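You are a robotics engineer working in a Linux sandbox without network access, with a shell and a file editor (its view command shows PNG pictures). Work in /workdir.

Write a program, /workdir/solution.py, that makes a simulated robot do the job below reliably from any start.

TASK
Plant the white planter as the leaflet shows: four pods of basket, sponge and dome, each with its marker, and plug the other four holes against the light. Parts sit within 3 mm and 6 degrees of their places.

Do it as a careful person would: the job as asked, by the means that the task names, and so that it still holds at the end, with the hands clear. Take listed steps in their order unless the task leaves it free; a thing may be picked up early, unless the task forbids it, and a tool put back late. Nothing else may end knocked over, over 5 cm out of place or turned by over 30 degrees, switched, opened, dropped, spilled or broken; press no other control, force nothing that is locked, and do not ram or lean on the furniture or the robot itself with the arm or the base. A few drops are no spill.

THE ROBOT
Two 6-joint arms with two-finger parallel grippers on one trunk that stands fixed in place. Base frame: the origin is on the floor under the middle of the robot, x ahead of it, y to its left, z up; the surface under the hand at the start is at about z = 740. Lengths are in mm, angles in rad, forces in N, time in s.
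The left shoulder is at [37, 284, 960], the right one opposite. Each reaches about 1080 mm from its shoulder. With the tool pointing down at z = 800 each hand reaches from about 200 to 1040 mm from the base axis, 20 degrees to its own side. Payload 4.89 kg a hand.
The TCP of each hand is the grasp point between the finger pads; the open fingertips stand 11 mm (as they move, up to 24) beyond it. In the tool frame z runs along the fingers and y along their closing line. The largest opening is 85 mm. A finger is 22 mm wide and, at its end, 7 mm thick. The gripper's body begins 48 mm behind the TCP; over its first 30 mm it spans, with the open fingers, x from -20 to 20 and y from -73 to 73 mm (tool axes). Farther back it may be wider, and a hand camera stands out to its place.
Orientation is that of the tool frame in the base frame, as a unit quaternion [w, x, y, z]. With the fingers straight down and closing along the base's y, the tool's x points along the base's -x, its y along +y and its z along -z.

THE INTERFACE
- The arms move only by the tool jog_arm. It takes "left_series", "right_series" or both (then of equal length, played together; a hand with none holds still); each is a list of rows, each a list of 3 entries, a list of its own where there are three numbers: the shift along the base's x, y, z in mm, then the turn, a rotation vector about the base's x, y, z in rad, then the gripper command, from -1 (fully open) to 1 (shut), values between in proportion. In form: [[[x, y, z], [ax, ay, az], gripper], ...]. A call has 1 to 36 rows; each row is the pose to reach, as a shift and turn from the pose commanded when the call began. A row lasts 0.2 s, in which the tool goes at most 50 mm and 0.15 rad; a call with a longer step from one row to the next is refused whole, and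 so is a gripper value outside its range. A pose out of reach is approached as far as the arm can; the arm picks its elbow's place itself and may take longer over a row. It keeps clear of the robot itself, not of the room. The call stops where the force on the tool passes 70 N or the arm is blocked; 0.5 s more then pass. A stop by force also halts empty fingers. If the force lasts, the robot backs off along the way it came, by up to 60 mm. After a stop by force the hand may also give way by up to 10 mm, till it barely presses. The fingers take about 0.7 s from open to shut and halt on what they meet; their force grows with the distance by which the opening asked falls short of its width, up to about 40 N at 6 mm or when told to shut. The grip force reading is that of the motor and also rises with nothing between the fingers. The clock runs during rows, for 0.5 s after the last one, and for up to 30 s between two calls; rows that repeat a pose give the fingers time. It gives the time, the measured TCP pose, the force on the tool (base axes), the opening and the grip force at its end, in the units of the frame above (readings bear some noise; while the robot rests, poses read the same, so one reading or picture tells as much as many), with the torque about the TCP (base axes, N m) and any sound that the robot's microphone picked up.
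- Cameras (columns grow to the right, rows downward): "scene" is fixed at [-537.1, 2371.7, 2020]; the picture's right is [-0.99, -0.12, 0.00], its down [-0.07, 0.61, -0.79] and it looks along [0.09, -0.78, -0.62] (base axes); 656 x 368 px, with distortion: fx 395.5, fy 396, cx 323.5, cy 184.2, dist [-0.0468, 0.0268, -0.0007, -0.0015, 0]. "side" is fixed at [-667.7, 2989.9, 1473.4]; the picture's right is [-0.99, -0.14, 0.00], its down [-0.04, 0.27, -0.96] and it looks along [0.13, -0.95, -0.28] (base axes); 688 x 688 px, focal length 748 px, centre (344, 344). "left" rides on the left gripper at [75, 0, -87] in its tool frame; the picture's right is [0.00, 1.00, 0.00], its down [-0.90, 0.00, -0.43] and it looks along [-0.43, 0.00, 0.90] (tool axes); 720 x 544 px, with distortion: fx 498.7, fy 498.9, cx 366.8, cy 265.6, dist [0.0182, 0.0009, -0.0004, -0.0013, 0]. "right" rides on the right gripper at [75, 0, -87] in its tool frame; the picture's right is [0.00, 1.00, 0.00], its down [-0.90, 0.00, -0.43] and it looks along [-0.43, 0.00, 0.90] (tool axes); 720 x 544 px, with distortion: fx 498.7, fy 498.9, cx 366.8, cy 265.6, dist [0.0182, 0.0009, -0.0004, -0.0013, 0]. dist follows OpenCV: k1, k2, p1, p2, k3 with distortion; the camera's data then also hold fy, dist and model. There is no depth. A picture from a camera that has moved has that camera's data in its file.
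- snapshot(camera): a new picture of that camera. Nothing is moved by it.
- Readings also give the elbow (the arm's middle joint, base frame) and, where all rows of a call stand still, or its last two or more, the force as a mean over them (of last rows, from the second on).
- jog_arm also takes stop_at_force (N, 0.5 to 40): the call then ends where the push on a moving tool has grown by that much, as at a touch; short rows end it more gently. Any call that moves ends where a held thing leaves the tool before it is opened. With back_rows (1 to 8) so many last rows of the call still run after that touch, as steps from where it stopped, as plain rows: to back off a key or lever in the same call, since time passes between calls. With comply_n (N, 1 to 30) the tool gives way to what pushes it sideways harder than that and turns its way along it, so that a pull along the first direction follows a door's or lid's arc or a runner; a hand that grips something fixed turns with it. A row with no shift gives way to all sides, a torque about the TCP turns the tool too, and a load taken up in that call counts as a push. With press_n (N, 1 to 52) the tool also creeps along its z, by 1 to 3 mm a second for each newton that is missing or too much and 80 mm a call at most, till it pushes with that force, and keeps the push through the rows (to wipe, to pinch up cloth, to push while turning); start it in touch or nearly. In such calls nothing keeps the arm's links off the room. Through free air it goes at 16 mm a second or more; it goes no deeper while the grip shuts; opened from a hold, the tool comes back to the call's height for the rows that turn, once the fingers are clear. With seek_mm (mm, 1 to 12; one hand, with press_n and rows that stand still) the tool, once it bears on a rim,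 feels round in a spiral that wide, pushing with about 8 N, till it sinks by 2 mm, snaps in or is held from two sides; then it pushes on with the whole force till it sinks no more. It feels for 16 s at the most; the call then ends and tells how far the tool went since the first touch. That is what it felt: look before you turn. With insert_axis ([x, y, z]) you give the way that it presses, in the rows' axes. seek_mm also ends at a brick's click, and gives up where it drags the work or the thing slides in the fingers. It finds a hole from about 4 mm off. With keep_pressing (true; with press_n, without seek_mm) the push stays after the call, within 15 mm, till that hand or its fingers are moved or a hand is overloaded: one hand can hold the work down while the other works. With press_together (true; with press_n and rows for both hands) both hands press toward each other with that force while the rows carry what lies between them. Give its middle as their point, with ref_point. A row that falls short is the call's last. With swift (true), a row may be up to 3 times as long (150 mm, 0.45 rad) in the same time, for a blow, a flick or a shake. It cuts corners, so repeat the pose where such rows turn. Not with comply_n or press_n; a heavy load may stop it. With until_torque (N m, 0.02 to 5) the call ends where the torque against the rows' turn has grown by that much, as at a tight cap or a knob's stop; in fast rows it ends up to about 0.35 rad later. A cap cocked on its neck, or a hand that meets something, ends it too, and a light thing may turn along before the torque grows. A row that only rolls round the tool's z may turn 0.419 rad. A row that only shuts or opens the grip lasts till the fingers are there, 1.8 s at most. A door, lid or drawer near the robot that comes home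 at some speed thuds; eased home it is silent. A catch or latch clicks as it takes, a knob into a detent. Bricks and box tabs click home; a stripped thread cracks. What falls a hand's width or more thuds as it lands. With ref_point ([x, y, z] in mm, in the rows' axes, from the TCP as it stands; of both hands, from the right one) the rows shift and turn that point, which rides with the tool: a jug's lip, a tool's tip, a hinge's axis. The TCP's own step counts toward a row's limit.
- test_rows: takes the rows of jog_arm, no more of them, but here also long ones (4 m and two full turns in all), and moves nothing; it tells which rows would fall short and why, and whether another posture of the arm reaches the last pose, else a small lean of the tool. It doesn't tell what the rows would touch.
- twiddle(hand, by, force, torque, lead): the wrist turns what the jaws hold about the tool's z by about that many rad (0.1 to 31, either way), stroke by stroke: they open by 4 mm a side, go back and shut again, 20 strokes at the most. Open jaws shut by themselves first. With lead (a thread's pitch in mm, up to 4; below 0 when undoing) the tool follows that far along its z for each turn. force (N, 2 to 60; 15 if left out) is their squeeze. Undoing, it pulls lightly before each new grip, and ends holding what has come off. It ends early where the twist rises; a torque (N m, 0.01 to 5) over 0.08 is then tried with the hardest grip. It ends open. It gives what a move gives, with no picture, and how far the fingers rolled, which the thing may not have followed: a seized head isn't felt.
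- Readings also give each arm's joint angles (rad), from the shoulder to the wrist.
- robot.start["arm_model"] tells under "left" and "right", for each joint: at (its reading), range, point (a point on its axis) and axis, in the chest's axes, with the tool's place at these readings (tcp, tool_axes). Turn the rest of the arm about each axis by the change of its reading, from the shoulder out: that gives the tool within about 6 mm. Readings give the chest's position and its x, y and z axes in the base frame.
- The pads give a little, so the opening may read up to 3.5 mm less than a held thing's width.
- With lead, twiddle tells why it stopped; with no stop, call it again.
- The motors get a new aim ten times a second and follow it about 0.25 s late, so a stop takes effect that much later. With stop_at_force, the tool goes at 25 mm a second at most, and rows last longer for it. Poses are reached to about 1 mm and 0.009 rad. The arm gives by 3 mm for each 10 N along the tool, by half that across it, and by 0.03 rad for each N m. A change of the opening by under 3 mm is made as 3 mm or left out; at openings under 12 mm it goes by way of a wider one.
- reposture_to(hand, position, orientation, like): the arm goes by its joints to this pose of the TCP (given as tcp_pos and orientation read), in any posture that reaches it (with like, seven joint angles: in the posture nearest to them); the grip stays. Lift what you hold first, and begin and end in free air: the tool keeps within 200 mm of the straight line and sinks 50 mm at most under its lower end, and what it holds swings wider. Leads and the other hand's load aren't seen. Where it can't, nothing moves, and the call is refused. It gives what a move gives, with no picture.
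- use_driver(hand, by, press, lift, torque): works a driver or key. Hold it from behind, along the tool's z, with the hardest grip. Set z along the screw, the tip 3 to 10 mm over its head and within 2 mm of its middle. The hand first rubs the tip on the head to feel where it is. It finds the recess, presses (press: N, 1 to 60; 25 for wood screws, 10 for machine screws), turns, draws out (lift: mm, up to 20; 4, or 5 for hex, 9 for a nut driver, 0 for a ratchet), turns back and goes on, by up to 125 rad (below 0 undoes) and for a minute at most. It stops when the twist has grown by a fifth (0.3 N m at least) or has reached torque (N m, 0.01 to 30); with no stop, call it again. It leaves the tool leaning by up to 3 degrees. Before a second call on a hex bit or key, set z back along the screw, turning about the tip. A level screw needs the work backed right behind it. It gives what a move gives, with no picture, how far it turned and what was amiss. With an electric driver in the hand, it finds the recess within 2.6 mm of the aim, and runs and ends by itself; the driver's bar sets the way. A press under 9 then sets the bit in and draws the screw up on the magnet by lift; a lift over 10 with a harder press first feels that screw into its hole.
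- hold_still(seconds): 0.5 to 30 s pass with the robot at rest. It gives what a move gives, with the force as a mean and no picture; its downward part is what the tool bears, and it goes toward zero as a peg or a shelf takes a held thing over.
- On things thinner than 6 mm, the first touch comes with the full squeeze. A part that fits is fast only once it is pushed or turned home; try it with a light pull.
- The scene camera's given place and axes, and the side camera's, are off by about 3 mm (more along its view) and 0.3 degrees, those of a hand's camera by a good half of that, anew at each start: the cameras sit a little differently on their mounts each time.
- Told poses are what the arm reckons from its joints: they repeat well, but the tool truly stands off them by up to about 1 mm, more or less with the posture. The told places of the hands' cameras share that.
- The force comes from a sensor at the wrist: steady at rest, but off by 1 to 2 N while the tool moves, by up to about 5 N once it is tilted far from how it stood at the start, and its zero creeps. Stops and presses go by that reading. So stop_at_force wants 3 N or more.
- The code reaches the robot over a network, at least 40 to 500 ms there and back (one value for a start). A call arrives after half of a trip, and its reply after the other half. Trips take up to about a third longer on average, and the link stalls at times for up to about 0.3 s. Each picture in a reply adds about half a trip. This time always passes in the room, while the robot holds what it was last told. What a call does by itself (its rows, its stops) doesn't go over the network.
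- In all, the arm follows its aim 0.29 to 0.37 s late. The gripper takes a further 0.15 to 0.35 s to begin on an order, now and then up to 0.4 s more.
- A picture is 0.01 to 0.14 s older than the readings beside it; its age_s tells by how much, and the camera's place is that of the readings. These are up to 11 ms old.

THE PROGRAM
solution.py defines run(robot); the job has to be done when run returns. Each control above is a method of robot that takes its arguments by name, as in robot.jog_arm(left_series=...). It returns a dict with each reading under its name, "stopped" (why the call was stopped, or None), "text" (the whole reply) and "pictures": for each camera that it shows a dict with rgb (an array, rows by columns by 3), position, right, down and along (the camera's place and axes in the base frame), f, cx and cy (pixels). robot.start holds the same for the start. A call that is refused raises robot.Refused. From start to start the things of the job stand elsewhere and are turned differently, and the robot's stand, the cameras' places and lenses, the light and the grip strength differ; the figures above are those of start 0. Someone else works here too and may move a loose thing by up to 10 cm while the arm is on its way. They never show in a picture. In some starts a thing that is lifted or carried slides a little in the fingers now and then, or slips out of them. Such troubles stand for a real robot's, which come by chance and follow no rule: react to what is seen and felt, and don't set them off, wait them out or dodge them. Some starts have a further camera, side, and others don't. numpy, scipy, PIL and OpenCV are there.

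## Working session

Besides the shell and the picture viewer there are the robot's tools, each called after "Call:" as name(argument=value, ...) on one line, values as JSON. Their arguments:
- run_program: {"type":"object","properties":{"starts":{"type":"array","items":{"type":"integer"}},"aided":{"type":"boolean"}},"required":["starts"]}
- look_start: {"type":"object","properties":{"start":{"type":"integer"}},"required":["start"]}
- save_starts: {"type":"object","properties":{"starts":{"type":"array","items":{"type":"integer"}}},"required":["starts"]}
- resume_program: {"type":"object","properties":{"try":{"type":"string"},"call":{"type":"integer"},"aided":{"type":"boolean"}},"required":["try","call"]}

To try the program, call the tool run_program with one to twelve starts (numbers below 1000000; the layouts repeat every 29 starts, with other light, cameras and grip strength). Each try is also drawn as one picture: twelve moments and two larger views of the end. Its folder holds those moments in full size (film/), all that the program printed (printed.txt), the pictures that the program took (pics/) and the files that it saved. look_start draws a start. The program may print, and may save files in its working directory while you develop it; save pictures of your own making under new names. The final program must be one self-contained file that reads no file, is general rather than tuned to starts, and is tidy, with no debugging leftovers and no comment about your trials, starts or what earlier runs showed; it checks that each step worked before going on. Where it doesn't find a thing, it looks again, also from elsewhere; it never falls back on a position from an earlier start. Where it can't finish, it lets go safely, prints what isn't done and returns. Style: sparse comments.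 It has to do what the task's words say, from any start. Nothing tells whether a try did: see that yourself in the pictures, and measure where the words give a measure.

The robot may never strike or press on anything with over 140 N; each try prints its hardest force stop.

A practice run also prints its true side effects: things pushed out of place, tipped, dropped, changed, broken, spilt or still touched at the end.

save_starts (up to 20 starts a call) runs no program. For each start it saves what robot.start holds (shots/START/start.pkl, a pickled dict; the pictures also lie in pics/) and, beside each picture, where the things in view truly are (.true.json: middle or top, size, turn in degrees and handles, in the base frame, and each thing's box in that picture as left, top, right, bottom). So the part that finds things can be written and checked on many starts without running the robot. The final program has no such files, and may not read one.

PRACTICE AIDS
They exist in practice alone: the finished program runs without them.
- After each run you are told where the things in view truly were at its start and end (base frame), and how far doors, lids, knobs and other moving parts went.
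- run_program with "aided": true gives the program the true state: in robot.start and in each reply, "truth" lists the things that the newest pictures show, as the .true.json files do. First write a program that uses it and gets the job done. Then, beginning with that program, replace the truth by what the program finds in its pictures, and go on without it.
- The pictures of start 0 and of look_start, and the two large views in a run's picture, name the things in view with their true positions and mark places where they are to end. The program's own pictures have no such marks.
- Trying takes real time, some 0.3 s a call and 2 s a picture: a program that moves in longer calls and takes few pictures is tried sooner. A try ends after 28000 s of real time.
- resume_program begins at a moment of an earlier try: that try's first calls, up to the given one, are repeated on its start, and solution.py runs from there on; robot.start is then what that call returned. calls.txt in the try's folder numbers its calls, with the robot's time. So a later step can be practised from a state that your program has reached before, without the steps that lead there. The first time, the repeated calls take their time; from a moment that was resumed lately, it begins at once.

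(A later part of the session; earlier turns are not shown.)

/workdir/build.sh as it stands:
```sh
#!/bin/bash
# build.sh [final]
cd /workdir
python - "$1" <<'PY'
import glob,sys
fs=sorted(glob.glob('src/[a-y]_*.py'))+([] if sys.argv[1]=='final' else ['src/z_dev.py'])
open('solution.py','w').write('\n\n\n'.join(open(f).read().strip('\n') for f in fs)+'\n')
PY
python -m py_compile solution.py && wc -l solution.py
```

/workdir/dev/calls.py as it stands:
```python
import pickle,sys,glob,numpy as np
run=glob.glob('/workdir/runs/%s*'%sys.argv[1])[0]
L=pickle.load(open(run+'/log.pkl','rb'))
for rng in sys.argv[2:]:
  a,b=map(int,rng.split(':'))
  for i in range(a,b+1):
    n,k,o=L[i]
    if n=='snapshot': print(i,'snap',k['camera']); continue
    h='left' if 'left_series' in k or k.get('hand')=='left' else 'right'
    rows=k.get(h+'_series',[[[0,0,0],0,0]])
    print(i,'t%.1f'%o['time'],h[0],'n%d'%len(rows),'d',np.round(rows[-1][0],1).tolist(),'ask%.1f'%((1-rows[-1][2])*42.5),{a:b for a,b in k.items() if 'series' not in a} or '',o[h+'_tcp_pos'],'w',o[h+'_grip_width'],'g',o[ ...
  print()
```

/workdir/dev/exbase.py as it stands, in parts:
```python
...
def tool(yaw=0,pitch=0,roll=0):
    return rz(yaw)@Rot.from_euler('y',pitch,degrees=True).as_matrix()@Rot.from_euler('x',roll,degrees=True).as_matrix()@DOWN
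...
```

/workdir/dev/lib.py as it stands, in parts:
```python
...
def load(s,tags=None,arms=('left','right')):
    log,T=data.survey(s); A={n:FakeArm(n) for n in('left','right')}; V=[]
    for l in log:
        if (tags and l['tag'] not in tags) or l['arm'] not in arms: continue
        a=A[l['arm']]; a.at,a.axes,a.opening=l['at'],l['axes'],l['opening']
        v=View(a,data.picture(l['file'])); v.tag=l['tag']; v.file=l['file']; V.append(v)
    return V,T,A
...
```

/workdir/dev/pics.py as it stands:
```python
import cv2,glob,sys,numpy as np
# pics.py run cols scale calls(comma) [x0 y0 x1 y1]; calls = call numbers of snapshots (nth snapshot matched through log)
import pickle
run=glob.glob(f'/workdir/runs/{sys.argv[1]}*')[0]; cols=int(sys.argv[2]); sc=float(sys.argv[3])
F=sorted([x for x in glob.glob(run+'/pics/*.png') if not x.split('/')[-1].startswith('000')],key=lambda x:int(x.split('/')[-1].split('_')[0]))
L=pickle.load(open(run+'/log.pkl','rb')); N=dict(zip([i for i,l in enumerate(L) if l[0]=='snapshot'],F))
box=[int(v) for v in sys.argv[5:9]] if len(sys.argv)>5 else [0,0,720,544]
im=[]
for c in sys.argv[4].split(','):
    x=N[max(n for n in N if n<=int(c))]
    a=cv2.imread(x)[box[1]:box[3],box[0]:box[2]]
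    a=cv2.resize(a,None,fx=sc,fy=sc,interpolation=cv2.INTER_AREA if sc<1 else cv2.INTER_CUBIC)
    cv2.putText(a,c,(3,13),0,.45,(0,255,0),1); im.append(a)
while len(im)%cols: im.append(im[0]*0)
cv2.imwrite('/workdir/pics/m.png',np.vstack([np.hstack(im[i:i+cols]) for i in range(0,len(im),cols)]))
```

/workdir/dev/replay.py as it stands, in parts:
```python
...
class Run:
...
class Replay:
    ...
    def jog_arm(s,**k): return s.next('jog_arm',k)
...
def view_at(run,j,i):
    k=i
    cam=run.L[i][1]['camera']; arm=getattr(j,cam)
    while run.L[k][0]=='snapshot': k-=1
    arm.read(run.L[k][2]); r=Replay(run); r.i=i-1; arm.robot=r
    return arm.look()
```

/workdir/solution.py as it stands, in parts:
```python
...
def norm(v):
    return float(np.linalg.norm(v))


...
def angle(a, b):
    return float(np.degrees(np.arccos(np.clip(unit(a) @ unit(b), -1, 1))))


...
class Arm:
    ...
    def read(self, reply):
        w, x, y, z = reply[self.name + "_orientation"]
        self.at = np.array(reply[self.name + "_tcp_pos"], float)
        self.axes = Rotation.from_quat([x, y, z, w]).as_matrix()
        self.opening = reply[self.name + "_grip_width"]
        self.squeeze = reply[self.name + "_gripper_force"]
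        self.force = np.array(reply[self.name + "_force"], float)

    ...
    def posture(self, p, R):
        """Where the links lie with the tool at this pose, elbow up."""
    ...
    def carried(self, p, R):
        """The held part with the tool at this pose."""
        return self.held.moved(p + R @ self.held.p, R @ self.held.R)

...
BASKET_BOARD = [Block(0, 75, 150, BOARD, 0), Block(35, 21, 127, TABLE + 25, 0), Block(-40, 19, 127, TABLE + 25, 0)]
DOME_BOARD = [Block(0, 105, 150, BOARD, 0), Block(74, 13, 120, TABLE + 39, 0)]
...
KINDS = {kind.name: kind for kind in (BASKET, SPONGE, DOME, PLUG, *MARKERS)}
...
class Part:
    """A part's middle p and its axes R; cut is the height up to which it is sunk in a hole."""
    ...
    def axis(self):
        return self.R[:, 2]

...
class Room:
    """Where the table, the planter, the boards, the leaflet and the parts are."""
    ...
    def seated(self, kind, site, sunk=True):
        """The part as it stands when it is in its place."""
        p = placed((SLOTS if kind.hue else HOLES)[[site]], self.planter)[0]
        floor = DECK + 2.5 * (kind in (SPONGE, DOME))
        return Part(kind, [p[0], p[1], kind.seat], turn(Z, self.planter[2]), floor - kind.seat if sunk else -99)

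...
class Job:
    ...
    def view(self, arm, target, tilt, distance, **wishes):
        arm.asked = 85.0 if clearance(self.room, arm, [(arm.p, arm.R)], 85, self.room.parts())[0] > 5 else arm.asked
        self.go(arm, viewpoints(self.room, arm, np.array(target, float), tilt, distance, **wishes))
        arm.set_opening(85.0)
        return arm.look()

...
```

```bash
cd /workdir; sed -n '/^\[3[3-9][0-9] /p;/^\[4[0-2][0-9] /p' runs/022_start0/printed.txt | cut -c1-170; python dev/calls.py 022_start1 401:414 | cut -c1-170; grep "plan" runs/022_start1/printed.txt | sed -n 8,12p
```

```text
[330 712] took ask0.0 w2.4 f33.5 [-0.3 -0.  26.5]
[332 0] held [-0.2  0.1 -0.1] rot0.1 m0.03 | true-prior(tool) [0.2, -0.0, 0.2] t0/0
[334 0] deck [-0.63  0.68  0.06] 63
[336 725]    stopped: stopped in row 9 (right hand): the force on the tool changed by as much as was asked; the 
[336 725] release plug [659.1, 91.3, 839.2] t0 az-78 m0.00 F [0.2, 0.0, -0.1] w2.4
[343 0] examine plug [623.1, -317.6, 759.0] t0 az0 m0.08  | true d[0.1, -0.6, 0.0] t0 y-65
[343 0] plan c0.7 w3 open24 tool tilt 0 lean 0 twist -56 site 2 0.2s
[350 754] took ask0.0 w2.4 f33.9 [ 0.2  0.  26.6]
[352 760]    stopped: stopped in row 7 (right hand): the held thing left the tool; the commanded pose is now the
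[352 760]    heard:  thud
[352 760] release plug [583.3, -317.5, 845.4] t0 az-65 m0.00 F [0.1, -0.5, -1.7] w0.0
[361 0] scan right [ 659. -310.  -90.] basi(550,-384 t0 m0.23) dill(622,-385 t0 m0.32) thym(694,-384 t0 m0.19) mint(766,-385 t0 m0.22) plug(582,-318 t0 m0.08) plug(766,-3
[365 0] examine plug [582.6, -318.0, 759.0] t0 az0 m0.07  | true d[0.6, 0.0, 0.0] t0 y88
[365 0] plan c0.9 w3 open24 tool tilt 0 lean 0 twist 86 site 2 0.2s
[374 819] took ask0.0 w2.4 f33.8 [ 0.6 -0.  26.1]
[376 0] held [-1.1  0.1 -1.2] rot0.2 m0.03 | true-prior(tool) [-0.9, -0.3, -0.0] t0/0
[378 0] deck [0.07 0.36 0.01] 58
[380 831] release plug [592.5, 21.7, 835.6] t0 az-117 m0.00 F [0.3, -0.2, -0.7] w2.4
[387 0] examine plug [694.9, -317.5, 759.0] t0 az0 m0.07  | true d[-0.1, -0.5, 0.0] t0 y-40
[387 0] plan c0.8 w3 open24 tool tilt 0 lean 0 twist -31 site 5 0.2s
[394 862] took ask0.0 w2.4 f34.0 [-0.5 -0.  26.2]
[397 0] held [-0.2  0.  -0.1] rot0.2 m0.03 | true-prior(tool) [0.7, 0.5, 0.2] t1/0
[399 0] deck [-0.05  0.56 -0.03] 64
[401 876]    stopped: stopped in row 8 (right hand): the force on the tool changed by as much as was asked; the 
[404 0] held [0.9 0.1 2.3] rot0.9 m0.04 | true-prior(tool) [-0.0, -0.1, 4.9] t0/0
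[406 0] deck [-0.18  0.66  0.01] 80
[408 889]    stopped: stopped in row 8 (right hand): the force on the tool changed by as much as was asked; the 
[411 0] held [0.8 0.1 2.3] rot1.4 m0.03 | true-prior(tool) [0.2, 0.3, 4.8] t0/0
[413 0] deck [-0.22  0.51  0.03] 83
[415 902]    stopped: stopped in row 8 (right hand): the force on the tool changed by as much as was asked; the 
[418 913]    stopped: stopped in row 10 (right hand): the force on the tool changed by as much as was asked; the
[418 913] release plug [560.3, -299.9, 764.0] t0 az134 m0.00 F [1.0, 0.3, 0.5] w2.4
[426 0] scan right [ 658. -310.  -89.] basi(550,-384 t0 m0.21) dill(623,-385 t0 m0.33) thym(694,-385 t0 m0.18) mint(766,-385 t0 m0.22) plug(559,-300 t0 m0.08) plug(766,-3
401 t913.2 r n2 d [0.0, 0.0, 0.0] ask32.6  [543.9, -268.1, 861.6] w 33.3 g 0.0 F [-0.3, -0.3, -1.2]  
402 t914.6 r n2 d [0.0, 0.0, 0.0] ask38.6  [543.9, -268.1, 861.6] w 39.2 g 0.1 F [-0.2, -0.5, -1.4]  
403 t916.2 r n2 d [0.0, 0.0, 0.0] ask33.0  [543.9, -268.1, 861.6] w 33.3 g 0.1 F [-0.1, -0.1, -1.3]  
404 t917.6 r n2 d [0.0, 0.0, 0.0] ask38.6  [543.9, -268.1, 861.6] w 39.2 g 0.0 F [-0.2, -0.1, -0.9]  
405 t919.2 r n2 d [0.0, 0.0, 0.0] ask32.2  [543.9, -268.1, 861.6] w 31.9 g 0.1 F [0.0, -0.5, -1.0]  
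406 t920.8 r n2 d [0.0, 0.0, 0.0] ask38.6  [543.9, -268.1, 861.6] w 39.2 g 0.1 F [-0.2, -0.2, -1.1]  
407 t922.2 r n2 d [0.0, 0.0, 0.0] ask33.4  [543.9, -268.1, 861.6] w 33.9 g 0.0 F [-0.1, -0.2, -0.9]  
408 t923.8 r n2 d [0.0, 0.0, 0.0] ask38.6  [543.9, -268.1, 861.6] w 39.2 g 0.0 F [-0.2, -0.2, -1.1]  
409 t925.4 r n2 d [0.0, 0.0, 0.0] ask31.8  [543.9, -268.1, 861.6] w 31.9 g 0.1 F [0.0, -0.4, -1.1]  
410 t927.0 r n2 d [0.0, 0.0, 0.0] ask38.6  [543.9, -268.1, 861.6] w 39.2 g 0.0 F [0.2, -0.2, -1.0]  
411 t931.6 r n19 d [6.2, 34.6, -38.4] ask39.2  [550.5, -233.6, 823.3] w 39.2 g 0.1 F [0.9, -0.8, -0.4]  
412 snap right
413 t933.5 r n4 d [-0.1, 0.1, -20.1] ask39.2  [550.0, -233.5, 803.2] w 39.2 g 0.0 F [0.6, -0.4, -0.6]  
414 t936.7 r n12 d [0.4, -0.0, -20.0] ask39.2 {'stop_at_force': 8} [550.1, -233.6, 783.7] w 39.2 g 0.1 F [0.6, 0.1, -0.5]  

[189 0] plan c4.6 w23.5 open38 tool tilt 43 lean 40 twist 50 site 7 1.0s
[211 0] plan c12.5 w23.5 open38 tool tilt 3 lean 80 twist -29 site None 1.2s
[226 0] plan c12.7 w23.5 open38 tool tilt 5 lean 80 twist -20 site None 1.0s
[241 0] plan c12.5 w23.5 open38 tool tilt 2 lean 80 twist -22 site None 0.6s
[256 0] plan c12.5 w23.5 open38 tool tilt 3 lean 80 twist -24 site None 0.8s
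```

```bash
cd /workdir; cat > dev/t15.py <<'E'
import pickle,glob,numpy as np
for d in sorted(glob.glob('/workdir/runs/022*')):
    L=pickle.load(open(d+'/log.pkl','rb')); prev={'left':(85.2,85),'right':(85.2,85)}; out=[]
    for n,k,o in L[1:]:
        if n!='jog_arm': continue
        h='left' if 'left_series' in k else 'right'; ask=(1-k[h+'_series'][-1][2])*42.5; w=o[h+'_grip_width']
        if abs(ask-prev[h][1])>.01 and 25<ask<60 and o[h+'_gripper_force']<.4: out.append('%.1f:%.2f>%.1f'%(prev[h][0],ask,w))
        prev[h]=(w,ask)
    print(' '.join(out))
E
python dev/t15.py; python dev/pics.py 022_start0 3 1.2 339,383,485,492,527,548 180 60 540 420
```

```text
85.2:56.50>56.4 39.9:50.50>50.1 85.2:56.50>57.3 39.9:50.50>51.3 85.2:56.50>57.3 40.8:50.50>50.7 85.2:56.50>56.4 41.1:50.50>51.3 85.2:38.50>38.4 22.8:32.50>32.4 85.2:38.50>39.3 21.9:32.50>33.3 84.9:38.50>38.7 22.8:32.50>32.7 85.2:38.50>38.7 22.8:32.50>32.7 85.2:32.65>32.4 32.4:32.40>32.4 32.7:41.65>41.7 85.2:32.65>33.3 33.3:38.65>39.3 39.3:33.05>33.3 33.3:38.65>39.3 39.3:32.25>32.1 32.1:38.65>39.3 39.3:33.45>33.9 33.9:38.65>39.3 39.3:31.85>32.1 32.1:38.65>39.3 39.3:39.30>39.3 39.3:51.30>51.3 85.2:32.65>32.7 32.7:32.70>32.7 33.3:41.65>42.0 85.2:32.65>32.7 32.7:32.70>32.7 33.3:41.65>42.3 85.2:32.65>32.7 32.7:32.70>32.7 33.6:41.65>41.1
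85.1:56.50>56.3 40.0:50.50>50.4 85.1:56.50>56.3 41.7:50.50>50.7 85.1:56.50>56.3 41.7:50.50>50.7 85.1:56.50>56.3 41.7:50.50>50.7 85.1:38.50>38.4 22.7:32.50>32.5 85.1:38.50>38.4 22.7:32.50>32.8 85.1:38.50>38.9 22.7:32.50>32.5 85.1:38.50>38.9 19.6:31.60>31.6 85.1:38.50>38.4 22.7:36.70>36.7 85.1:38.50>38.9 22.7:36.70>36.4 85.1:38.50>38.9 22.7:36.70>36.7 85.1:38.50>39.2 22.7:36.70>36.7 84.8:38.50>38.4 22.7:36.70>36.4 85.1:38.50>38.1 22.7:36.70>36.7 84.8:38.50>39.2 22.7:36.70>36.7 85.1:38.50>38.4 22.7:36.70>36.7 85.1:38.50>38.9 22.7:36.70>36.4 85.1:38.50>38.4 22.7:36.70>36.4 85.1:38.50>39.2 22.7:36.70>36.7 85.1:32.65>32.5 32.5:32.50>32.5 33.3:41.65>42.0 85.1:32.65>33.3 33.3:38.65>39.2 39.2:33.05>33.3 33.3:38.65>39.2 39.2:32.25>31.9 31.9:38.65>39.2 39.2:33.45>33.9 33.9:38.65>39.2 39.2:31.85>31.9 31.9:38.65>39.2 39.2:39.20>39.2 39.2:51.20>51.2 85.1:32.65>32.5 32.5:32.50>32.5 33.3:41.65>42.0 85.1:32.65>33.3 33.3:38.65>39.2 39.2:33.05>33.3 33.3:38.65>39.2 39.2:32.25>31.9 31.9:38.65>39.2 39.2:33.45>33.3 33.3:38.65>39.2 39.2:31.85>31.9 31.9:38.65>39.2 39.2:39.20>39.2 39.2:51.20>51.2 85.1:32.65>32.5 32.5:32.50>32.5 33.3:41.65>42.0 85.1:32.65>33.3 33.3:38.65>39.2 39.2:33.05>33.3 33.3:38.65>39.2 39.2:32.25>31.9 31.9:38.65>39.2 39.2:33.45>33.3 33.3:38.65>39.2 39.2:31.85>31.9 31.9:38.65>39.2 39.2:39.20>39.2 39.2:51.20>51.2 85.1:32.65>32.5 32.5:32.50>32.5 33.3:41.65>42.0
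```

View /workdir/pics/m.png

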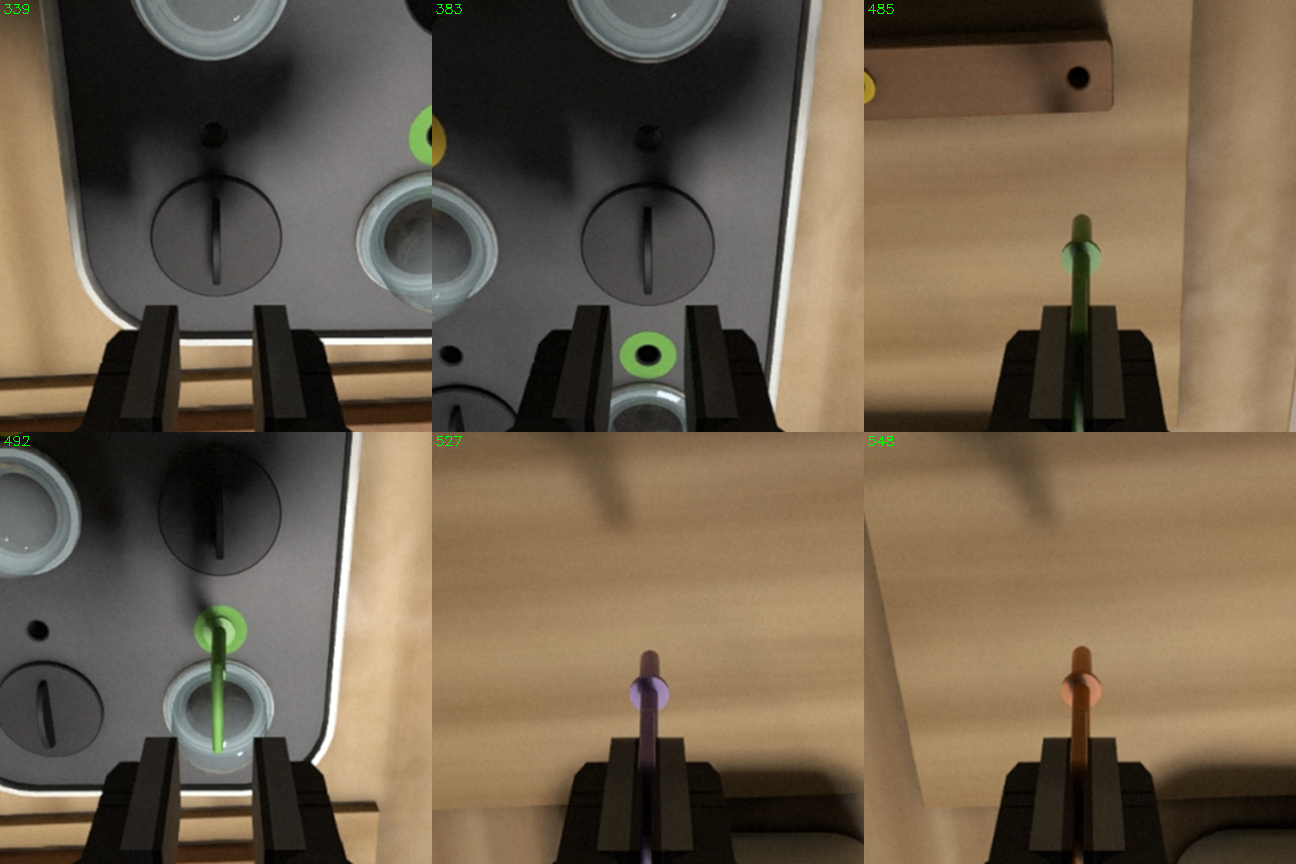

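```bash
cd /workdir; cat > src/z_dev.py <<'E'
# ======== DEV HOOKS (not in the final program)
import pickle as _pk, time as _tm, traceback as _tb, sys as _sys
_LOG=[]; _T0=_tm.time(); _STATE={'n':0,'truth':None,'t':0,'job':None}; _STATES={}; _OUT=[]
def _plain(q): return q and (q.kind.name,q.p.copy(),q.R.copy(),q.cut)
def _state():
    j=_STATE['job']; r=j and j.room
    if not r: return None
    fr=_sys._getframe(2); names=[]
    while fr: names.append(fr.f_code.co_name); fr=fr.f_back
    return dict(planter=r.planter.copy(),table=r.table,leaflet=r.leaflet,boards={k:v[1].copy() for k,v in r.boards.items()},set=set(r.set),loose=[_plain(q) for q in r.loose],colours=dict(j.colours),stack=names,
        arms={a.name:(a.mount_error.copy(),a.wood,_plain(a.held),a.asked) for a in(j.left,j.right)})
class _Rec:
    def __init__(s,r): s.r=r; s.start=r.start; s.Refused=r.Refused; _LOG.append(('start',None,s.slim(r.start)))
    def slim(s,o):
        o=dict(o); o['pictures']={k:{a:b for a,b in v.items() if a!='rgb'} for k,v in (o.get('pictures') or {}).items()}; return o
    def __getattr__(s,n):
        f=getattr(s.r,n)
        def g(**k):
            o=f(**k); _STATE['n']+=1; _STATE['t']=o.get('time',_STATE['t']); _LOG.append((n,k,s.slim(o)))
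            if n=='snapshot': _STATES[_STATE['n']]=_state()
            if o.get('truth'): _STATE['truth']=o['truth']
            if o.get('stopped'): _p('   stopped:',o['stopped'][:70])
            if 'heard' in o['text']: _p('   heard:',o['text'].partition('heard:')[2].partition('\n')[0])
            return o
        return g
def _p(*a): _OUT.append('[%d %.0f] '%(_STATE['n'],_STATE['t'])+' '.join(map(str,a)))
_print=print
def print(*a): _p('>>',*a); (str(a[0]).startswith('Trying') and len(_OUT) and sum('>> Trying' in l for l in _OUT)>8) or _print(_STATE['n'],*[str(x)[:110] for x in a])
def _d(q): return '%s %s t%.0f az%.0f m%.2f%s'%(q.kind.name[:6],q.p.round(1).tolist(),q.tilt,np.degrees(np.arctan2(q.axis[1],q.axis[0])),q.misfit,' sunk' if q.cut>-99 else '')
def _true(q):
    T=_STATE['truth']
    if not T: return None
    T=T['things'] if isinstance(T,dict) else T
    c=[t for t in T if q.kind.name.split()[0] in t['name'] and 'board' not in t['name'] and norm(q.p-t['centre'])<45]
    return min(c,key=lambda t:norm(q.p-t['centre'])) if c else None
def _tr(q):
    t=_true(q); return ' | true d%s t%d y%d'%((q.p-t['centre']).round(1).tolist(),t['tilt'],t['yaw']) if t else ''
def _wrap(o,n,after):
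    f=getattr(o,n,None) if not isinstance(o,dict) else o.get(n)
    if f is None: return
    def g(*a,**k):
        t=_tm.time(); r=f(*a,**k)
        try: after(r,_tm.time()-t,*a,**k)
        except Exception: _p(_tb.format_exc())
        return r
    if isinstance(o,dict): o[n]=g
    else: setattr(o,n,g)
_G=globals()
_wrap(Job,'__init__',lambda r,t,j,*a:_STATE.update(job=j))
_wrap(Job,'examine',lambda r,t,*a,**k:_p('examine',_d(r),_tr(r)))
def _loose(j): return ' '.join('%s(%d,%d t%d m%.2f)'%(q.kind.name[:4],q.p[0],q.p[1],q.tilt,q.misfit) for q in j.room.loose)
_wrap(Job,'scan',lambda r,t,j,arm,*a:_p('scan',arm.name,j.room.boards[arm.sign][1].round(),_loose(j)))
_wrap(Job,'look_around',lambda r,t,j,arm,spot,*a,**k:_p('look_around',arm.name,np.round(spot),'%.0fs'%t,_loose(j)))
_wrap(Job,'calibrate',lambda r,t,j,arm:_p('calibrate',j.room.planter.round(1),arm.mount_error[:3].round(1),j.colours.values()))
_wrap(_G,'plan_grasp',lambda r,t,room,arm,part,*a:_p('plan',r and 'c%.1f w%s open%d tool tilt %.0f lean %.0f twist %.0f site %s'%(r.cost,r.grip.width,r.opening,angle(r.R[:,2],-Z),angle(r.R[:,2],-part.axis),arm.posture(r.p,r.R).twist,r.site),'%.1fs'%t))
_wrap(Job,'take',lambda r,t,j,arm,part,plan:_p('took ask%.1f w%.1f f%.1f'%(arm.asked,arm.opening,arm.squeeze),arm.held.p.round(1)))
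def _inh(arm,view):
    q=arm.carried(*view.tool); t=_true(q)
    return '| true-prior(tool) %s t%d/%.0f'%(((t['centre']-q.p)@view.tool[1]).round(1).tolist(),t['tilt'],q.tilt) if t else ''
_wrap(Job,'measure_held',lambda r,t,j,arm,view,*a:_p('held',(r.p-arm.held.p).round(1),'rot%.1f m%.2f'%(angle(r.axis,arm.held.axis),r.misfit),_inh(arm,view)))
_wrap(_G,'fit_planter',lambda r,t,views,pose,*a,**k:k.get('doubt') and _p('deck',(r[0]-pose).round(2),r[1]))
_wrap(Room,'in_place',lambda r,t,room,views,kind,site:_p('in_place',kind.name,site,r,getattr(room,'_dbg',''),_tr(room.seated(kind,site))))
_f=Job.let_go
def _lg(j,arm,opening):
    if arm.held is not None: _p('release',_d(arm.carried(arm.at,arm.axes)),'F',arm.force.round(1).tolist(),'w%.1f'%arm.opening)
    _f(j,arm,opening)
Job.let_go=_lg
_run=run
def run(robot):
    try: _run(_Rec(robot))
    except Exception: _print(_tb.format_exc()[-700:]); _p(_tb.format_exc())
    finally:
        _p('end real %.0fs cpu %.0fs'%(_tm.time()-_T0,_tm.process_time()))
        if type(robot).__name__!='Replay':
            _pk.dump(_LOG,open('log.pkl','wb')); _pk.dump(_STATES,open('states.pkl','wb')); open('dev.txt','w').write('\n'.join(_OUT)+'\n')
E
./build.sh; cat >> dev/replay.py <<'E'
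def part_of(t): return t and Part(KINDS[t[0]],t[1],t[2],t[3])
def case(run,i):
    "job, arm and view as they were at snapshot i, built with the present code"
    if not hasattr(run,'S'): run.S=pickle.load(open(run.dir+'/states.pkl','rb'))
    s=run.S[i]; j=Job(Replay(run)); r=j.room=Room.__new__(Room)
    r.planter,r.table,r.leaflet,r.set=s['planter'],s['table'],s['leaflet'],set(s['set']); j.colours=s['colours']
    r.boards={k:(BASKET_BOARD if k>0 else DOME_BOARD,p) for k,p in s['boards'].items()}; r.loose=[part_of(t) for t in s['loose']]
    for a in(j.left,j.right):
        a.mount_error,a.wood,h,a.asked=s['arms'][a.name]; a.held=part_of(h)
    v=view_at(run,j,i); v.arm.p,v.arm.R=v.tool
    return j,v.arm,v
def snaps(run,inside):
    if not hasattr(run,'S'): run.S=pickle.load(open(run.dir+'/states.pkl','rb'))
    return [i for i,s in run.S.items() if s and inside in s['stack']]
def true_of(run,i,q):
    T=run.L[i][2].get('truth') or []; T=T['things'] if isinstance(T,dict) else T
    c=[t for t in T if q.kind.name.split()[0] in t['name'] and 'board' not in t['name'] and norm(q.p-t['centre'])<45]
    return min(c,key=lambda t:norm(q.p-t['centre'])) if c else None
E
cat > dev/restate.py <<'E'
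from replay import *
g={'__name__':'x'}; exec(open('/workdir/solution.py').read(),g)
run=Run(sys.argv[1])
try: g['run'](Replay(run))
except Done: print('done early')
pickle.dump(g['_STATES'],open(run.dir+'/states.pkl','wb')); print(len(g['_STATES']),g['_STATE']['n'],len(run.L))
E
cd dev; (python restate.py 022_start0 | tail -1) & (python restate.py 022_start1 | tail -1); wait; cd ..; python dev/pics.py 022_start0 4 0.9 397,399,406,413,487,529,250,130 180 100 540 500
```

```text
1533 solution.py
170 561 562
197 726 727
```

View /workdir/pics/m.png

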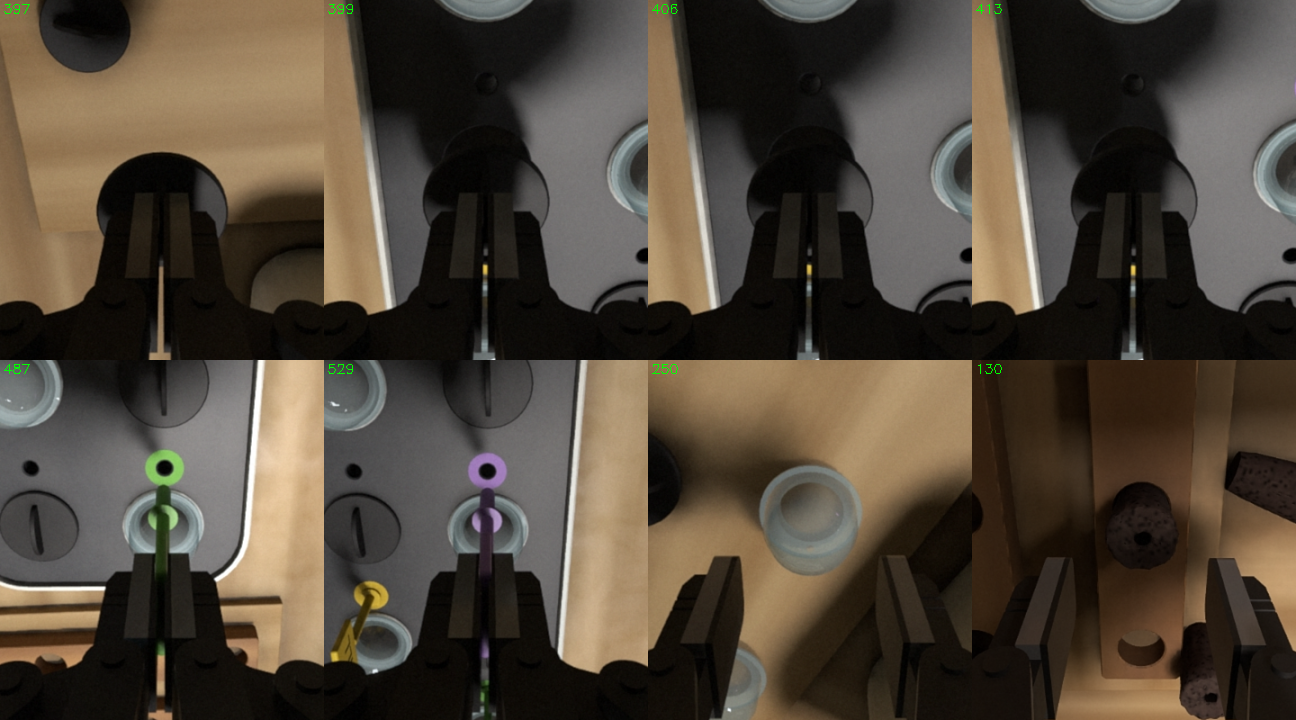

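```bash
cd /workdir; python dev/calls.py 022_start0 400:402 486:491 | cut -c1-200; cat > dev/e.py <<'E'
def run(robot):
    def st(o): return '%s w%.1f F%s t%.0f | %s'%(o['right_tcp_pos'],o['right_grip_width'],o['right_force'],o['time'],(o['stopped'] or '')[:200])
    def J(d,n,**k):
        o=robot.jog_arm(right_series=[[list(map(float,np.array(d)*t/n)),[0,0,0],1] for t in range(1,n+1)],**k); return o
    def seek():
        o=J([0,0,0],3,press_n=8,seek_mm=4); print(' seek',st(o)); print('   ',[l for l in o['text'].split('\n') if 'right_' not in l and 'left_' not in l and 'chest' not in l and 'truth' not in l][:4]); return o
    o=J([0,0,0],1); p0=np.array(o['right_tcp_pos']); print(st(o))
    for off in ([0,0],[3,0],[0,-3.5],[-3,2]):
        J(p0+[*off,0]-o['right_tcp_pos'],3)
        o=J([0,0,-DEPTH],int(DEPTH/1.5),stop_at_force=4); print(off,st(o)[:70])
        o=seek()
        o=J([0,0,p0[2]-o['right_tcp_pos'][2]],5)
DEPTH=12
E
cp dev/e.py solution.py; sed -i '1i import numpy as np' solution.py
```

```text
400 t874.4 r n5 d [-0.1, 0.6, -17.6] ask0.0  [653.3, -53.4, 873.3] w 2.4 g 34.2 F [0.0, -0.3, -0.3]  
401 t876.5 r n9 d [-0.2, 0.3, -11.6] ask0.0 {'stop_at_force': 4} [653.0, -53.1, 866.8] w 2.4 g 34.3 F [1.3, 0.0, 0.2] stopped in row 8 (right hand): the force on the tool changed by as much as  
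402 t878.3 r n5 d [0.0, 0.0, 24.4] ask0.0  [653.0, -52.9, 891.3] w 2.4 g 33.6 F [0.1, -0.7, -1.6]  

486 t1069.7 r n23 d [43.1, 406.4, 53.0] ask0.0  [594.5, 62.9, 947.7] w 2.7 g 34.6 F [0.4, 0.3, -0.5]  
487 snap right
488 t1071.8 r n5 d [0.3, 0.0, -17.8] ask0.0  [594.4, 62.9, 929.9] w 2.7 g 34.0 F [0.3, 0.1, -0.4]  
489 t1075.1 r n13 d [0.4, 0.0, -33.0] ask0.0 {'stop_at_force': 4} [594.7, 62.9, 897.5] w 2.7 g 34.5 F [-0.3, -0.3, -0.6]  
490 t1076.9 r n2 d [0.0, 0.0, 0.0] ask16.0  [594.7, 62.9, 897.5] w 15.9 g 0.1 F [-0.3, -0.4, -0.5]  
491 t1078.7 r n5 d [-0.2, -0.2, 45.0] ask16.0  [594.7, 62.6, 942.4] w 15.9 g 0.0 F [0.2, -0.1, -1.3]  
```

Call:
resume_program(try="runs/022_start0", call=400)

```text
start 0: the program ran to its end; ended at 918 s after 17 calls; force stops 0; side effects: pl plug is still touched; picture: runs/023_start0/film.png
truly, at the start (base frame, mm): white planter middle [622.0, -27.0, 787.0], turned -92.0 degrees; pod basket middle [514.0, 239.0, 773.0], turned -110.0 degrees; sown peat sponge middle [517.0, 385.0, 750.0], turned 177.0 degrees; pod dome middle [495.0, -172.0, 756.0], turned 31.0 degrees; hole plug middle [529.0, -290.0, 759.0], turned 65.0 degrees; basil marker middle [551.0, -384.0, 794.0], turned -90.0 degrees; pod basket middle [632.0, 217.0, 773.0], turned -109.0 degrees; sown peat sponge middle [690.0, 382.0, 750.0], turned -22.0 degrees; pod dome middle [602.0, -252.0, 765.0], turned 154.0 degrees; hole plug middle [623.0, -317.0, 759.0], turned -65.0 degrees; dill marker middle [623.0, -384.0, 794.0], turned -90.0 degrees; pod basket middle [702.0, 213.0, 773.0], turned -102.0 degrees; sown peat sponge middle [695.0, 326.0, 768.0], turned -90.0 degrees; pod dome middle [695.0, -244.0, 765.0], turned -90.0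 degrees; hole plug middle [695.0, -317.0, 759.0], turned -40.0 degrees; thyme marker middle [695.0, -384.0, 794.0], turned -90.0 degrees
truly, at the end (base frame, mm): white planter middle [622.0, -27.0, 787.0], turned -93.0 degrees; pod basket middle [597.0, 93.0, 810.0], turned -122.0 degrees; sown peat sponge middle [651.0, -125.0, 807.0], turned 23.0 degrees; pod dome middle [589.0, -50.0, 844.0], turned 53.0 degrees; pod basket middle [589.0, -50.0, 810.0], turned -138.0 degrees; sown peat sponge middle [656.0, 19.0, 807.0], turned -158.0 degrees; pod dome middle [650.0, -125.0, 844.0], turned 141.0 degrees; hole plug middle [593.0, 23.0, 835.0], turned 88.0 degrees; pod basket middle [657.0, 19.0, 810.0], turned -124.0 degrees; sown peat sponge middle [597.0, 93.0, 807.0], turned -109.0 degrees; pod dome middle [657.0, 19.0, 844.0], turned -50.0 degrees; hole plug middle [654.0, -53.0, 843.0], turned 88.0 degrees; pod basket middle [650.0, -125.0, 810.0], turned 34.0 degrees; sown peat sponge middle [590.0, -50.0, 807.0], turned 120.0 degrees; dome board middle [659.0, -309.0, 759.0], turned -90.0 degrees; planting leaflet middle [963.0, -76.0, 873.0], turned -91.0 degrees
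[653.2, -53.5, 873.2] w2.4 F[0.1, -0.3, -0.3] t875 | 
[0, 0] [653.4, -53.5, 866.5] w2.4 F[0.1, -0.4, -0.4] t879 | stopped in row 8 
 seek [652.1, -52.6, 866.8] w2.4 F[1.2, -0.6, 0.2] t887 | stopped in row 3 (right hand): it sank and bears again, or is held from two sides; the commanded pose is now the measured one
    ['time: 886.8', "right joints allow a turn about the tool's z of: [4.189, -1.745]", 'the right tool went since the first touch: [-1.2, 0.9, 0.1]', 'stopped in row 3 (right hand): it sank and bears again, or is held from two sides; the commanded pose is now the measured one']
[3, 0] [655.7, -53.1, 872.6] w2.4 F[-0.6, -0.6, -0.7] t891 | stopped in row 3
 seek [652.5, -53.7, 866.7] w2.4 F[0.9, 0.3, 0.0] t895 | stopped in row 3 (right hand): it sank and bears again, or is held from two sides; the commanded pose is now the measured one
    ['time: 895.0', "right joints allow a turn about the tool's z of: [4.189, -1.745]", 'the right tool went since the first touch: [-2.6, -0.6, -5.5]', 'stopped in row 3 (right hand): it sank and bears again, or is held from two sides; the commanded pose is now the measured one']
[0, -3.5] [653.5, -56.6, 872.9] w2.4 F[-0.2, 0.6, -0.7] t899 | stopped in row 3 
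 seek [652.5, -54.8, 865.9] w2.4 F[-0.2, -1.0, 0.7] t905 | stopped in row 3 (right hand): it sank and bears again, or is held from two sides; the commanded pose is now the measured one
    ['time: 904.9', "right joints allow a turn about the tool's z of: [4.189, -1.745]", 'the right tool went since the first touch: [-1.0, 1.6, -6.6]', 'stopped in row 3 (right hand): it sank and bears again, or is held from two sides; the commanded pose is now the measured one']
[-3, 2] [650.9, -51.7, 872.1] w2.4 F[0.3, -0.4, -1.0] t910 | stopped in row 4 
 seek [653.9, -52.8, 865.7] w2.4 F[0.6, 0.0, 0.2] t916 | stopped in row 3 (right hand): it sank and bears again, or is held from two sides; the commanded pose is now the measured one
    ['time: 916.1', "right joints allow a turn about the tool's z of: [4.189, -1.745]", 'the right tool went since the first touch: [2.8, -0.9, -6.0]', 'stopped in row 3 (right hand): it sank and bears again, or is held from two sides; the commanded pose is now the measured one']
```

```bash
cd /workdir; sed -i 's/^DEPTH=12/DEPTH=36/; s/\[\[0,0\],\[3,0\],\[0,-3.5\],\[-3,2\]\]/X/; s/(\[0,0\],\[3,0\],\[0,-3.5\],\[-3,2\])/([0,0],[1.5,0],[3.2,0],[0,-3.5],[-3,2.5])/; s/int(DEPTH\/1.5)/12/; /print(.   .,/s/; print(.   .,.*); return o/; return o/' solution.py; sed -i "s/o=J(\[0,0,p0\[2\]-o\['right_tcp_pos'\]\[2\]\],5)/o=J([0,0,p0[2]-o['right_tcp_pos'][2]],6); print('  up',st(o))/; s/\[:200\]/[28:90]/" solution.py; cat solution.py
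```

```text
import numpy as np
def run(robot):
    def st(o): return '%s w%.1f F%s t%.0f | %s'%(o['right_tcp_pos'],o['right_grip_width'],o['right_force'],o['time'],(o['stopped'] or '')[28:90])
    def J(d,n,**k):
        o=robot.jog_arm(right_series=[[list(map(float,np.array(d)*t/n)),[0,0,0],1] for t in range(1,n+1)],**k); return o
    def seek():
        o=J([0,0,0],3,press_n=8,seek_mm=4); print(' seek',st(o)); return o
    o=J([0,0,0],1); p0=np.array(o['right_tcp_pos']); print(st(o))
    for off in ([0,0],[1.5,0],[3.2,0],[0,-3.5],[-3,2.5]):
        J(p0+[*off,0]-o['right_tcp_pos'],3)
        o=J([0,0,-DEPTH],12,stop_at_force=4); print(off,st(o)[:70])
        o=seek()
        o=J([0,0,p0[2]-o['right_tcp_pos'][2]],6); print('  up',st(o))
DEPTH=36
```

Call:
resume_program(try="runs/022_start0", call=488)

```text
start 0: the program ran to its end; ended at 1167 s after 21 calls; force stops 0; side effects: none; picture: runs/024_start0/film.png
truly, at the start (base frame, mm): white planter middle [622.0, -27.0, 787.0], turned -92.0 degrees; pod basket middle [514.0, 239.0, 773.0], turned -110.0 degrees; sown peat sponge middle [517.0, 385.0, 750.0], turned 177.0 degrees; pod dome middle [495.0, -172.0, 756.0], turned 31.0 degrees; hole plug middle [529.0, -290.0, 759.0], turned 65.0 degrees; basil marker middle [551.0, -384.0, 794.0], turned -90.0 degrees; pod basket middle [632.0, 217.0, 773.0], turned -109.0 degrees; sown peat sponge middle [690.0, 382.0, 750.0], turned -22.0 degrees; pod dome middle [602.0, -252.0, 765.0], turned 154.0 degrees; hole plug middle [623.0, -317.0, 759.0], turned -65.0 degrees; dill marker middle [623.0, -384.0, 794.0], turned -90.0 degrees; pod basket middle [702.0, 213.0, 773.0], turned -102.0 degrees; sown peat sponge middle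 [695.0, 326.0, 768.0], turned -90.0 degrees; pod dome middle [695.0, -244.0, 765.0], turned -90.0 degrees; hole plug middle [695.0, -317.0, 759.0], turned -40.0 degrees; thyme marker middle [695.0, -384.0, 794.0], turned -90.0 degrees
truly, at the end (base frame, mm): white planter middle [622.0, -27.0, 787.0], turned -92.0 degrees; pod basket middle [596.0, 93.0, 810.0], turned -122.0 degrees; sown peat sponge middle [651.0, -125.0, 807.0], turned 23.0 degrees; pod dome middle [589.0, -50.0, 844.0], turned 53.0 degrees; hole plug middle [659.0, 91.0, 835.0], turned 88.0 degrees; basil marker middle [585.0, -240.0, 753.0], turned -13.0 degrees; pod dome middle [650.0, -125.0, 844.0], turned 141.0 degrees; hole plug middle [592.0, 23.0, 835.0], turned 88.0 degrees; sown peat sponge middle [597.0, 93.0, 807.0], turned -108.0 degrees; pod dome middle [656.0, 20.0, 844.0], turned -50.0 degrees; hole plug middle [653.0, -53.0, 835.0], turned 88.0 degrees; pod basket middle [650.0, -125.0, 810.0], turned 34.0 degrees; pod dome middle [596.0, 94.0, 844.0], turned 14.0 degrees; hole plug middle [585.0, -122.0, 835.0], turned 88.0 degrees; dome board middle [659.0, -309.0, 759.0], turned -90.0 degrees; planting leaflet middle [963.0, -76.0, 873.0], turned -91.0 degrees
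[565.7, -209.7, 982.2] w0.0 F[-0.2, 0.1, -0.4] t1070 | 
[0, 0] [566.3, -209.8, 946.3] w0.0 F[0.6, -0.2, 0.0] t1075 | 
 seek [566.1, -209.9, 866.2] w0.0 F[-0.2, -0.4, -0.1] t1087 | 
  up [565.8, -209.7, 982.0] w0.0 F[-0.1, 0.0, -1.9] t1089 | 
[1.5, 0] [567.6, -209.9, 946.6] w0.0 F[-0.1, -0.1, -0.2] t1094 | 
 seek [567.8, -209.7, 866.6] w0.0 F[-0.2, -0.4, -0.8] t1107 | 
  up [567.2, -210.0, 981.9] w0.0 F[-0.1, 0.2, -1.1] t1109 | 
[3.2, 0] [569.4, -209.6, 946.2] w0.0 F[0.0, 0.2, -1.2] t1113 | 
 seek [569.5, -209.8, 866.4] w0.0 F[0.1, -0.4, -0.4] t1126 | 
  up [568.7, -209.9, 981.8] w0.0 F[0.2, 0.2, -1.3] t1128 | 
[0, -3.5] [566.1, -212.2, 946.0] w0.0 F[0.3, 0.1, -1.5] t1133 | 
 seek [566.6, -212.1, 866.3] w0.0 F[0.4, -0.1, 0.2] t1145 | 
  up [565.8, -212.2, 982.1] w0.0 F[0.5, 0.2, -0.9] t1147 | 
[-3, 2.5] [563.2, -207.5, 946.3] w0.0 F[0.8, -0.3, -0.6] t1152 | 
 seek [563.4, -207.5, 866.6] w0.0 F[0.2, -1.0, -0.6] t1165 | 
  up [562.9, -207.5, 981.9] w0.0 F[0.3, -0.4, -1.6] t1167 |
```

Call:
resume_program(try="runs/022_start1", call=649)

```text
start 1: the program ran to its end; ended at 1540 s after 21 calls; force stops 0; side effects: pl label is still touched; picture: runs/025_start1/film.png
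truly, at the start (base frame, mm): white planter middle [546.0, 10.0, 787.0], turned -81.0 degrees; pod basket middle [359.0, 188.0, 755.0], turned -42.0 degrees; sown peat sponge middle [449.0, 360.0, 768.0], turned -55.0 degrees; pod basket middle [473.0, 251.0, 773.0], turned -90.0 degrees; sown peat sponge middle [488.0, 382.0, 750.0], turned -157.0 degrees; pod dome middle [479.0, -260.0, 765.0], turned -91.0 degrees; pod basket middle [545.0, 251.0, 773.0], turned -90.0 degrees; sown peat sponge middle [545.0, 326.0, 768.0], turned -90.0 degrees; pod dome middle [551.0, -233.0, 765.0], turned -69.0 degrees; hole plug middle [549.0, -334.0, 759.0], turned -41.0 degrees; thyme marker middle [547.0, -401.0, 794.0], turned -91.0 degrees; pod basket middle [617.0, 251.0, 773.0], turned -90.0 degrees; sown peat sponge middle [617.0, 326.0, 768.0], turned -90.0 degrees; pod dome middle [623.0, -263.0, 765.0], turned -91.0 degrees; hole plug middle [621.0, -336.0, 759.0], turned -16.0 degrees; mint marker middle [619.0, -403.0, 794.0], turned -91.0 degrees
truly, at the end (base frame, mm): white planter middle [546.0, 11.0, 787.0], turned -80.0 degrees; pod basket middle [593.0, -79.0, 810.0], turned -15.0 degrees; sown peat sponge middle [496.0, 122.0, 807.0], turned -79.0 degrees; pod dome middle [569.0, 62.0, 844.0], turned 19.0 degrees; hole plug middle [558.0, 132.0, 835.0], turned -81.0 degrees; basil marker middle [500.0, 92.0, 880.0], turned -81.0 degrees; pod basket middle [495.0, 122.0, 810.0], turned -89.0 degrees; sown peat sponge middle [498.0, 450.0, 750.0], turned -89.0 degrees; pod dome middle [519.0, -19.0, 844.0], turned -67.0 degrees; hole plug middle [508.0, 51.0, 835.0], turned 100.0 degrees; pod basket middle [570.0, 62.0, 810.0], turned -111.0 degrees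; sown peat sponge middle [570.0, 61.0, 807.0], turned -110.0 degrees; hole plug middle [581.0, -8.0, 835.0], turned 100.0 degrees; thyme marker middle [548.0, -401.0, 794.0], turned -91.0 degrees; pod basket middle [520.0, -19.0, 810.0], turned -123.0 degrees; sown peat sponge middle [520.0, -20.0, 807.0], turned -126.0 degrees
[500.7, 92.0, 929.2] w2.8 F[0.6, -0.2, -0.6] t1456 | 
[0, 0] [500.4, 92.2, 896.7] w2.8 F[0.3, 0.5, 0.3] t1461 | d): the force on th
 seek [500.5, 91.1, 896.4] w2.8 F[2.3, 0.2, 4.4] t1478 | 
  up [499.4, 90.9, 925.6] w2.8 F[0.9, -0.5, -1.1] t1480 | 
[1.5, 0] [501.3, 91.6, 896.5] w2.8 F[0.0, -0.2, -0.2] t1485 | d): the force on 
 seek [499.7, 92.0, 896.1] w2.8 F[2.4, -1.7, 7.1] t1502 | 
  up [498.6, 91.8, 925.5] w2.8 F[0.5, -0.9, -1.7] t1504 | 
[3.2, 0] [503.7, 91.7, 924.2] w2.8 F[0.9, -0.3, 0.0] t1507 | ): the force on th
 seek [500.4, 91.6, 896.1] w2.8 F[0.2, -0.4, 0.5] t1516 | ): it sank and bears again, or is held from two sides; the com
  up [500.2, 91.5, 928.9] w2.8 F[0.6, -0.8, -1.6] t1518 | 
[0, -3.5] [500.9, 88.4, 924.1] w2.8 F[0.9, -0.4, -0.5] t1520 | ): the force on t
 seek [500.5, 90.8, 896.2] w2.8 F[1.0, -0.1, 0.0] t1525 | ): it sank and bears again, or is held from two sides; the com
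  up [500.2, 90.5, 928.9] w2.8 F[0.7, -0.3, -1.1] t1527 | 
[-3, 2.5] [497.9, 94.3, 924.2] w2.8 F[0.5, -0.3, -0.7] t1530 | ): the force on t
 seek [500.4, 92.1, 895.9] w2.8 F[0.4, -0.2, -0.4] t1538 | ): it sank and bears again, or is held from two sides; the com
  up [500.3, 92.0, 929.2] w2.8 F[0.7, -0.4, -1.5] t1540 |
```

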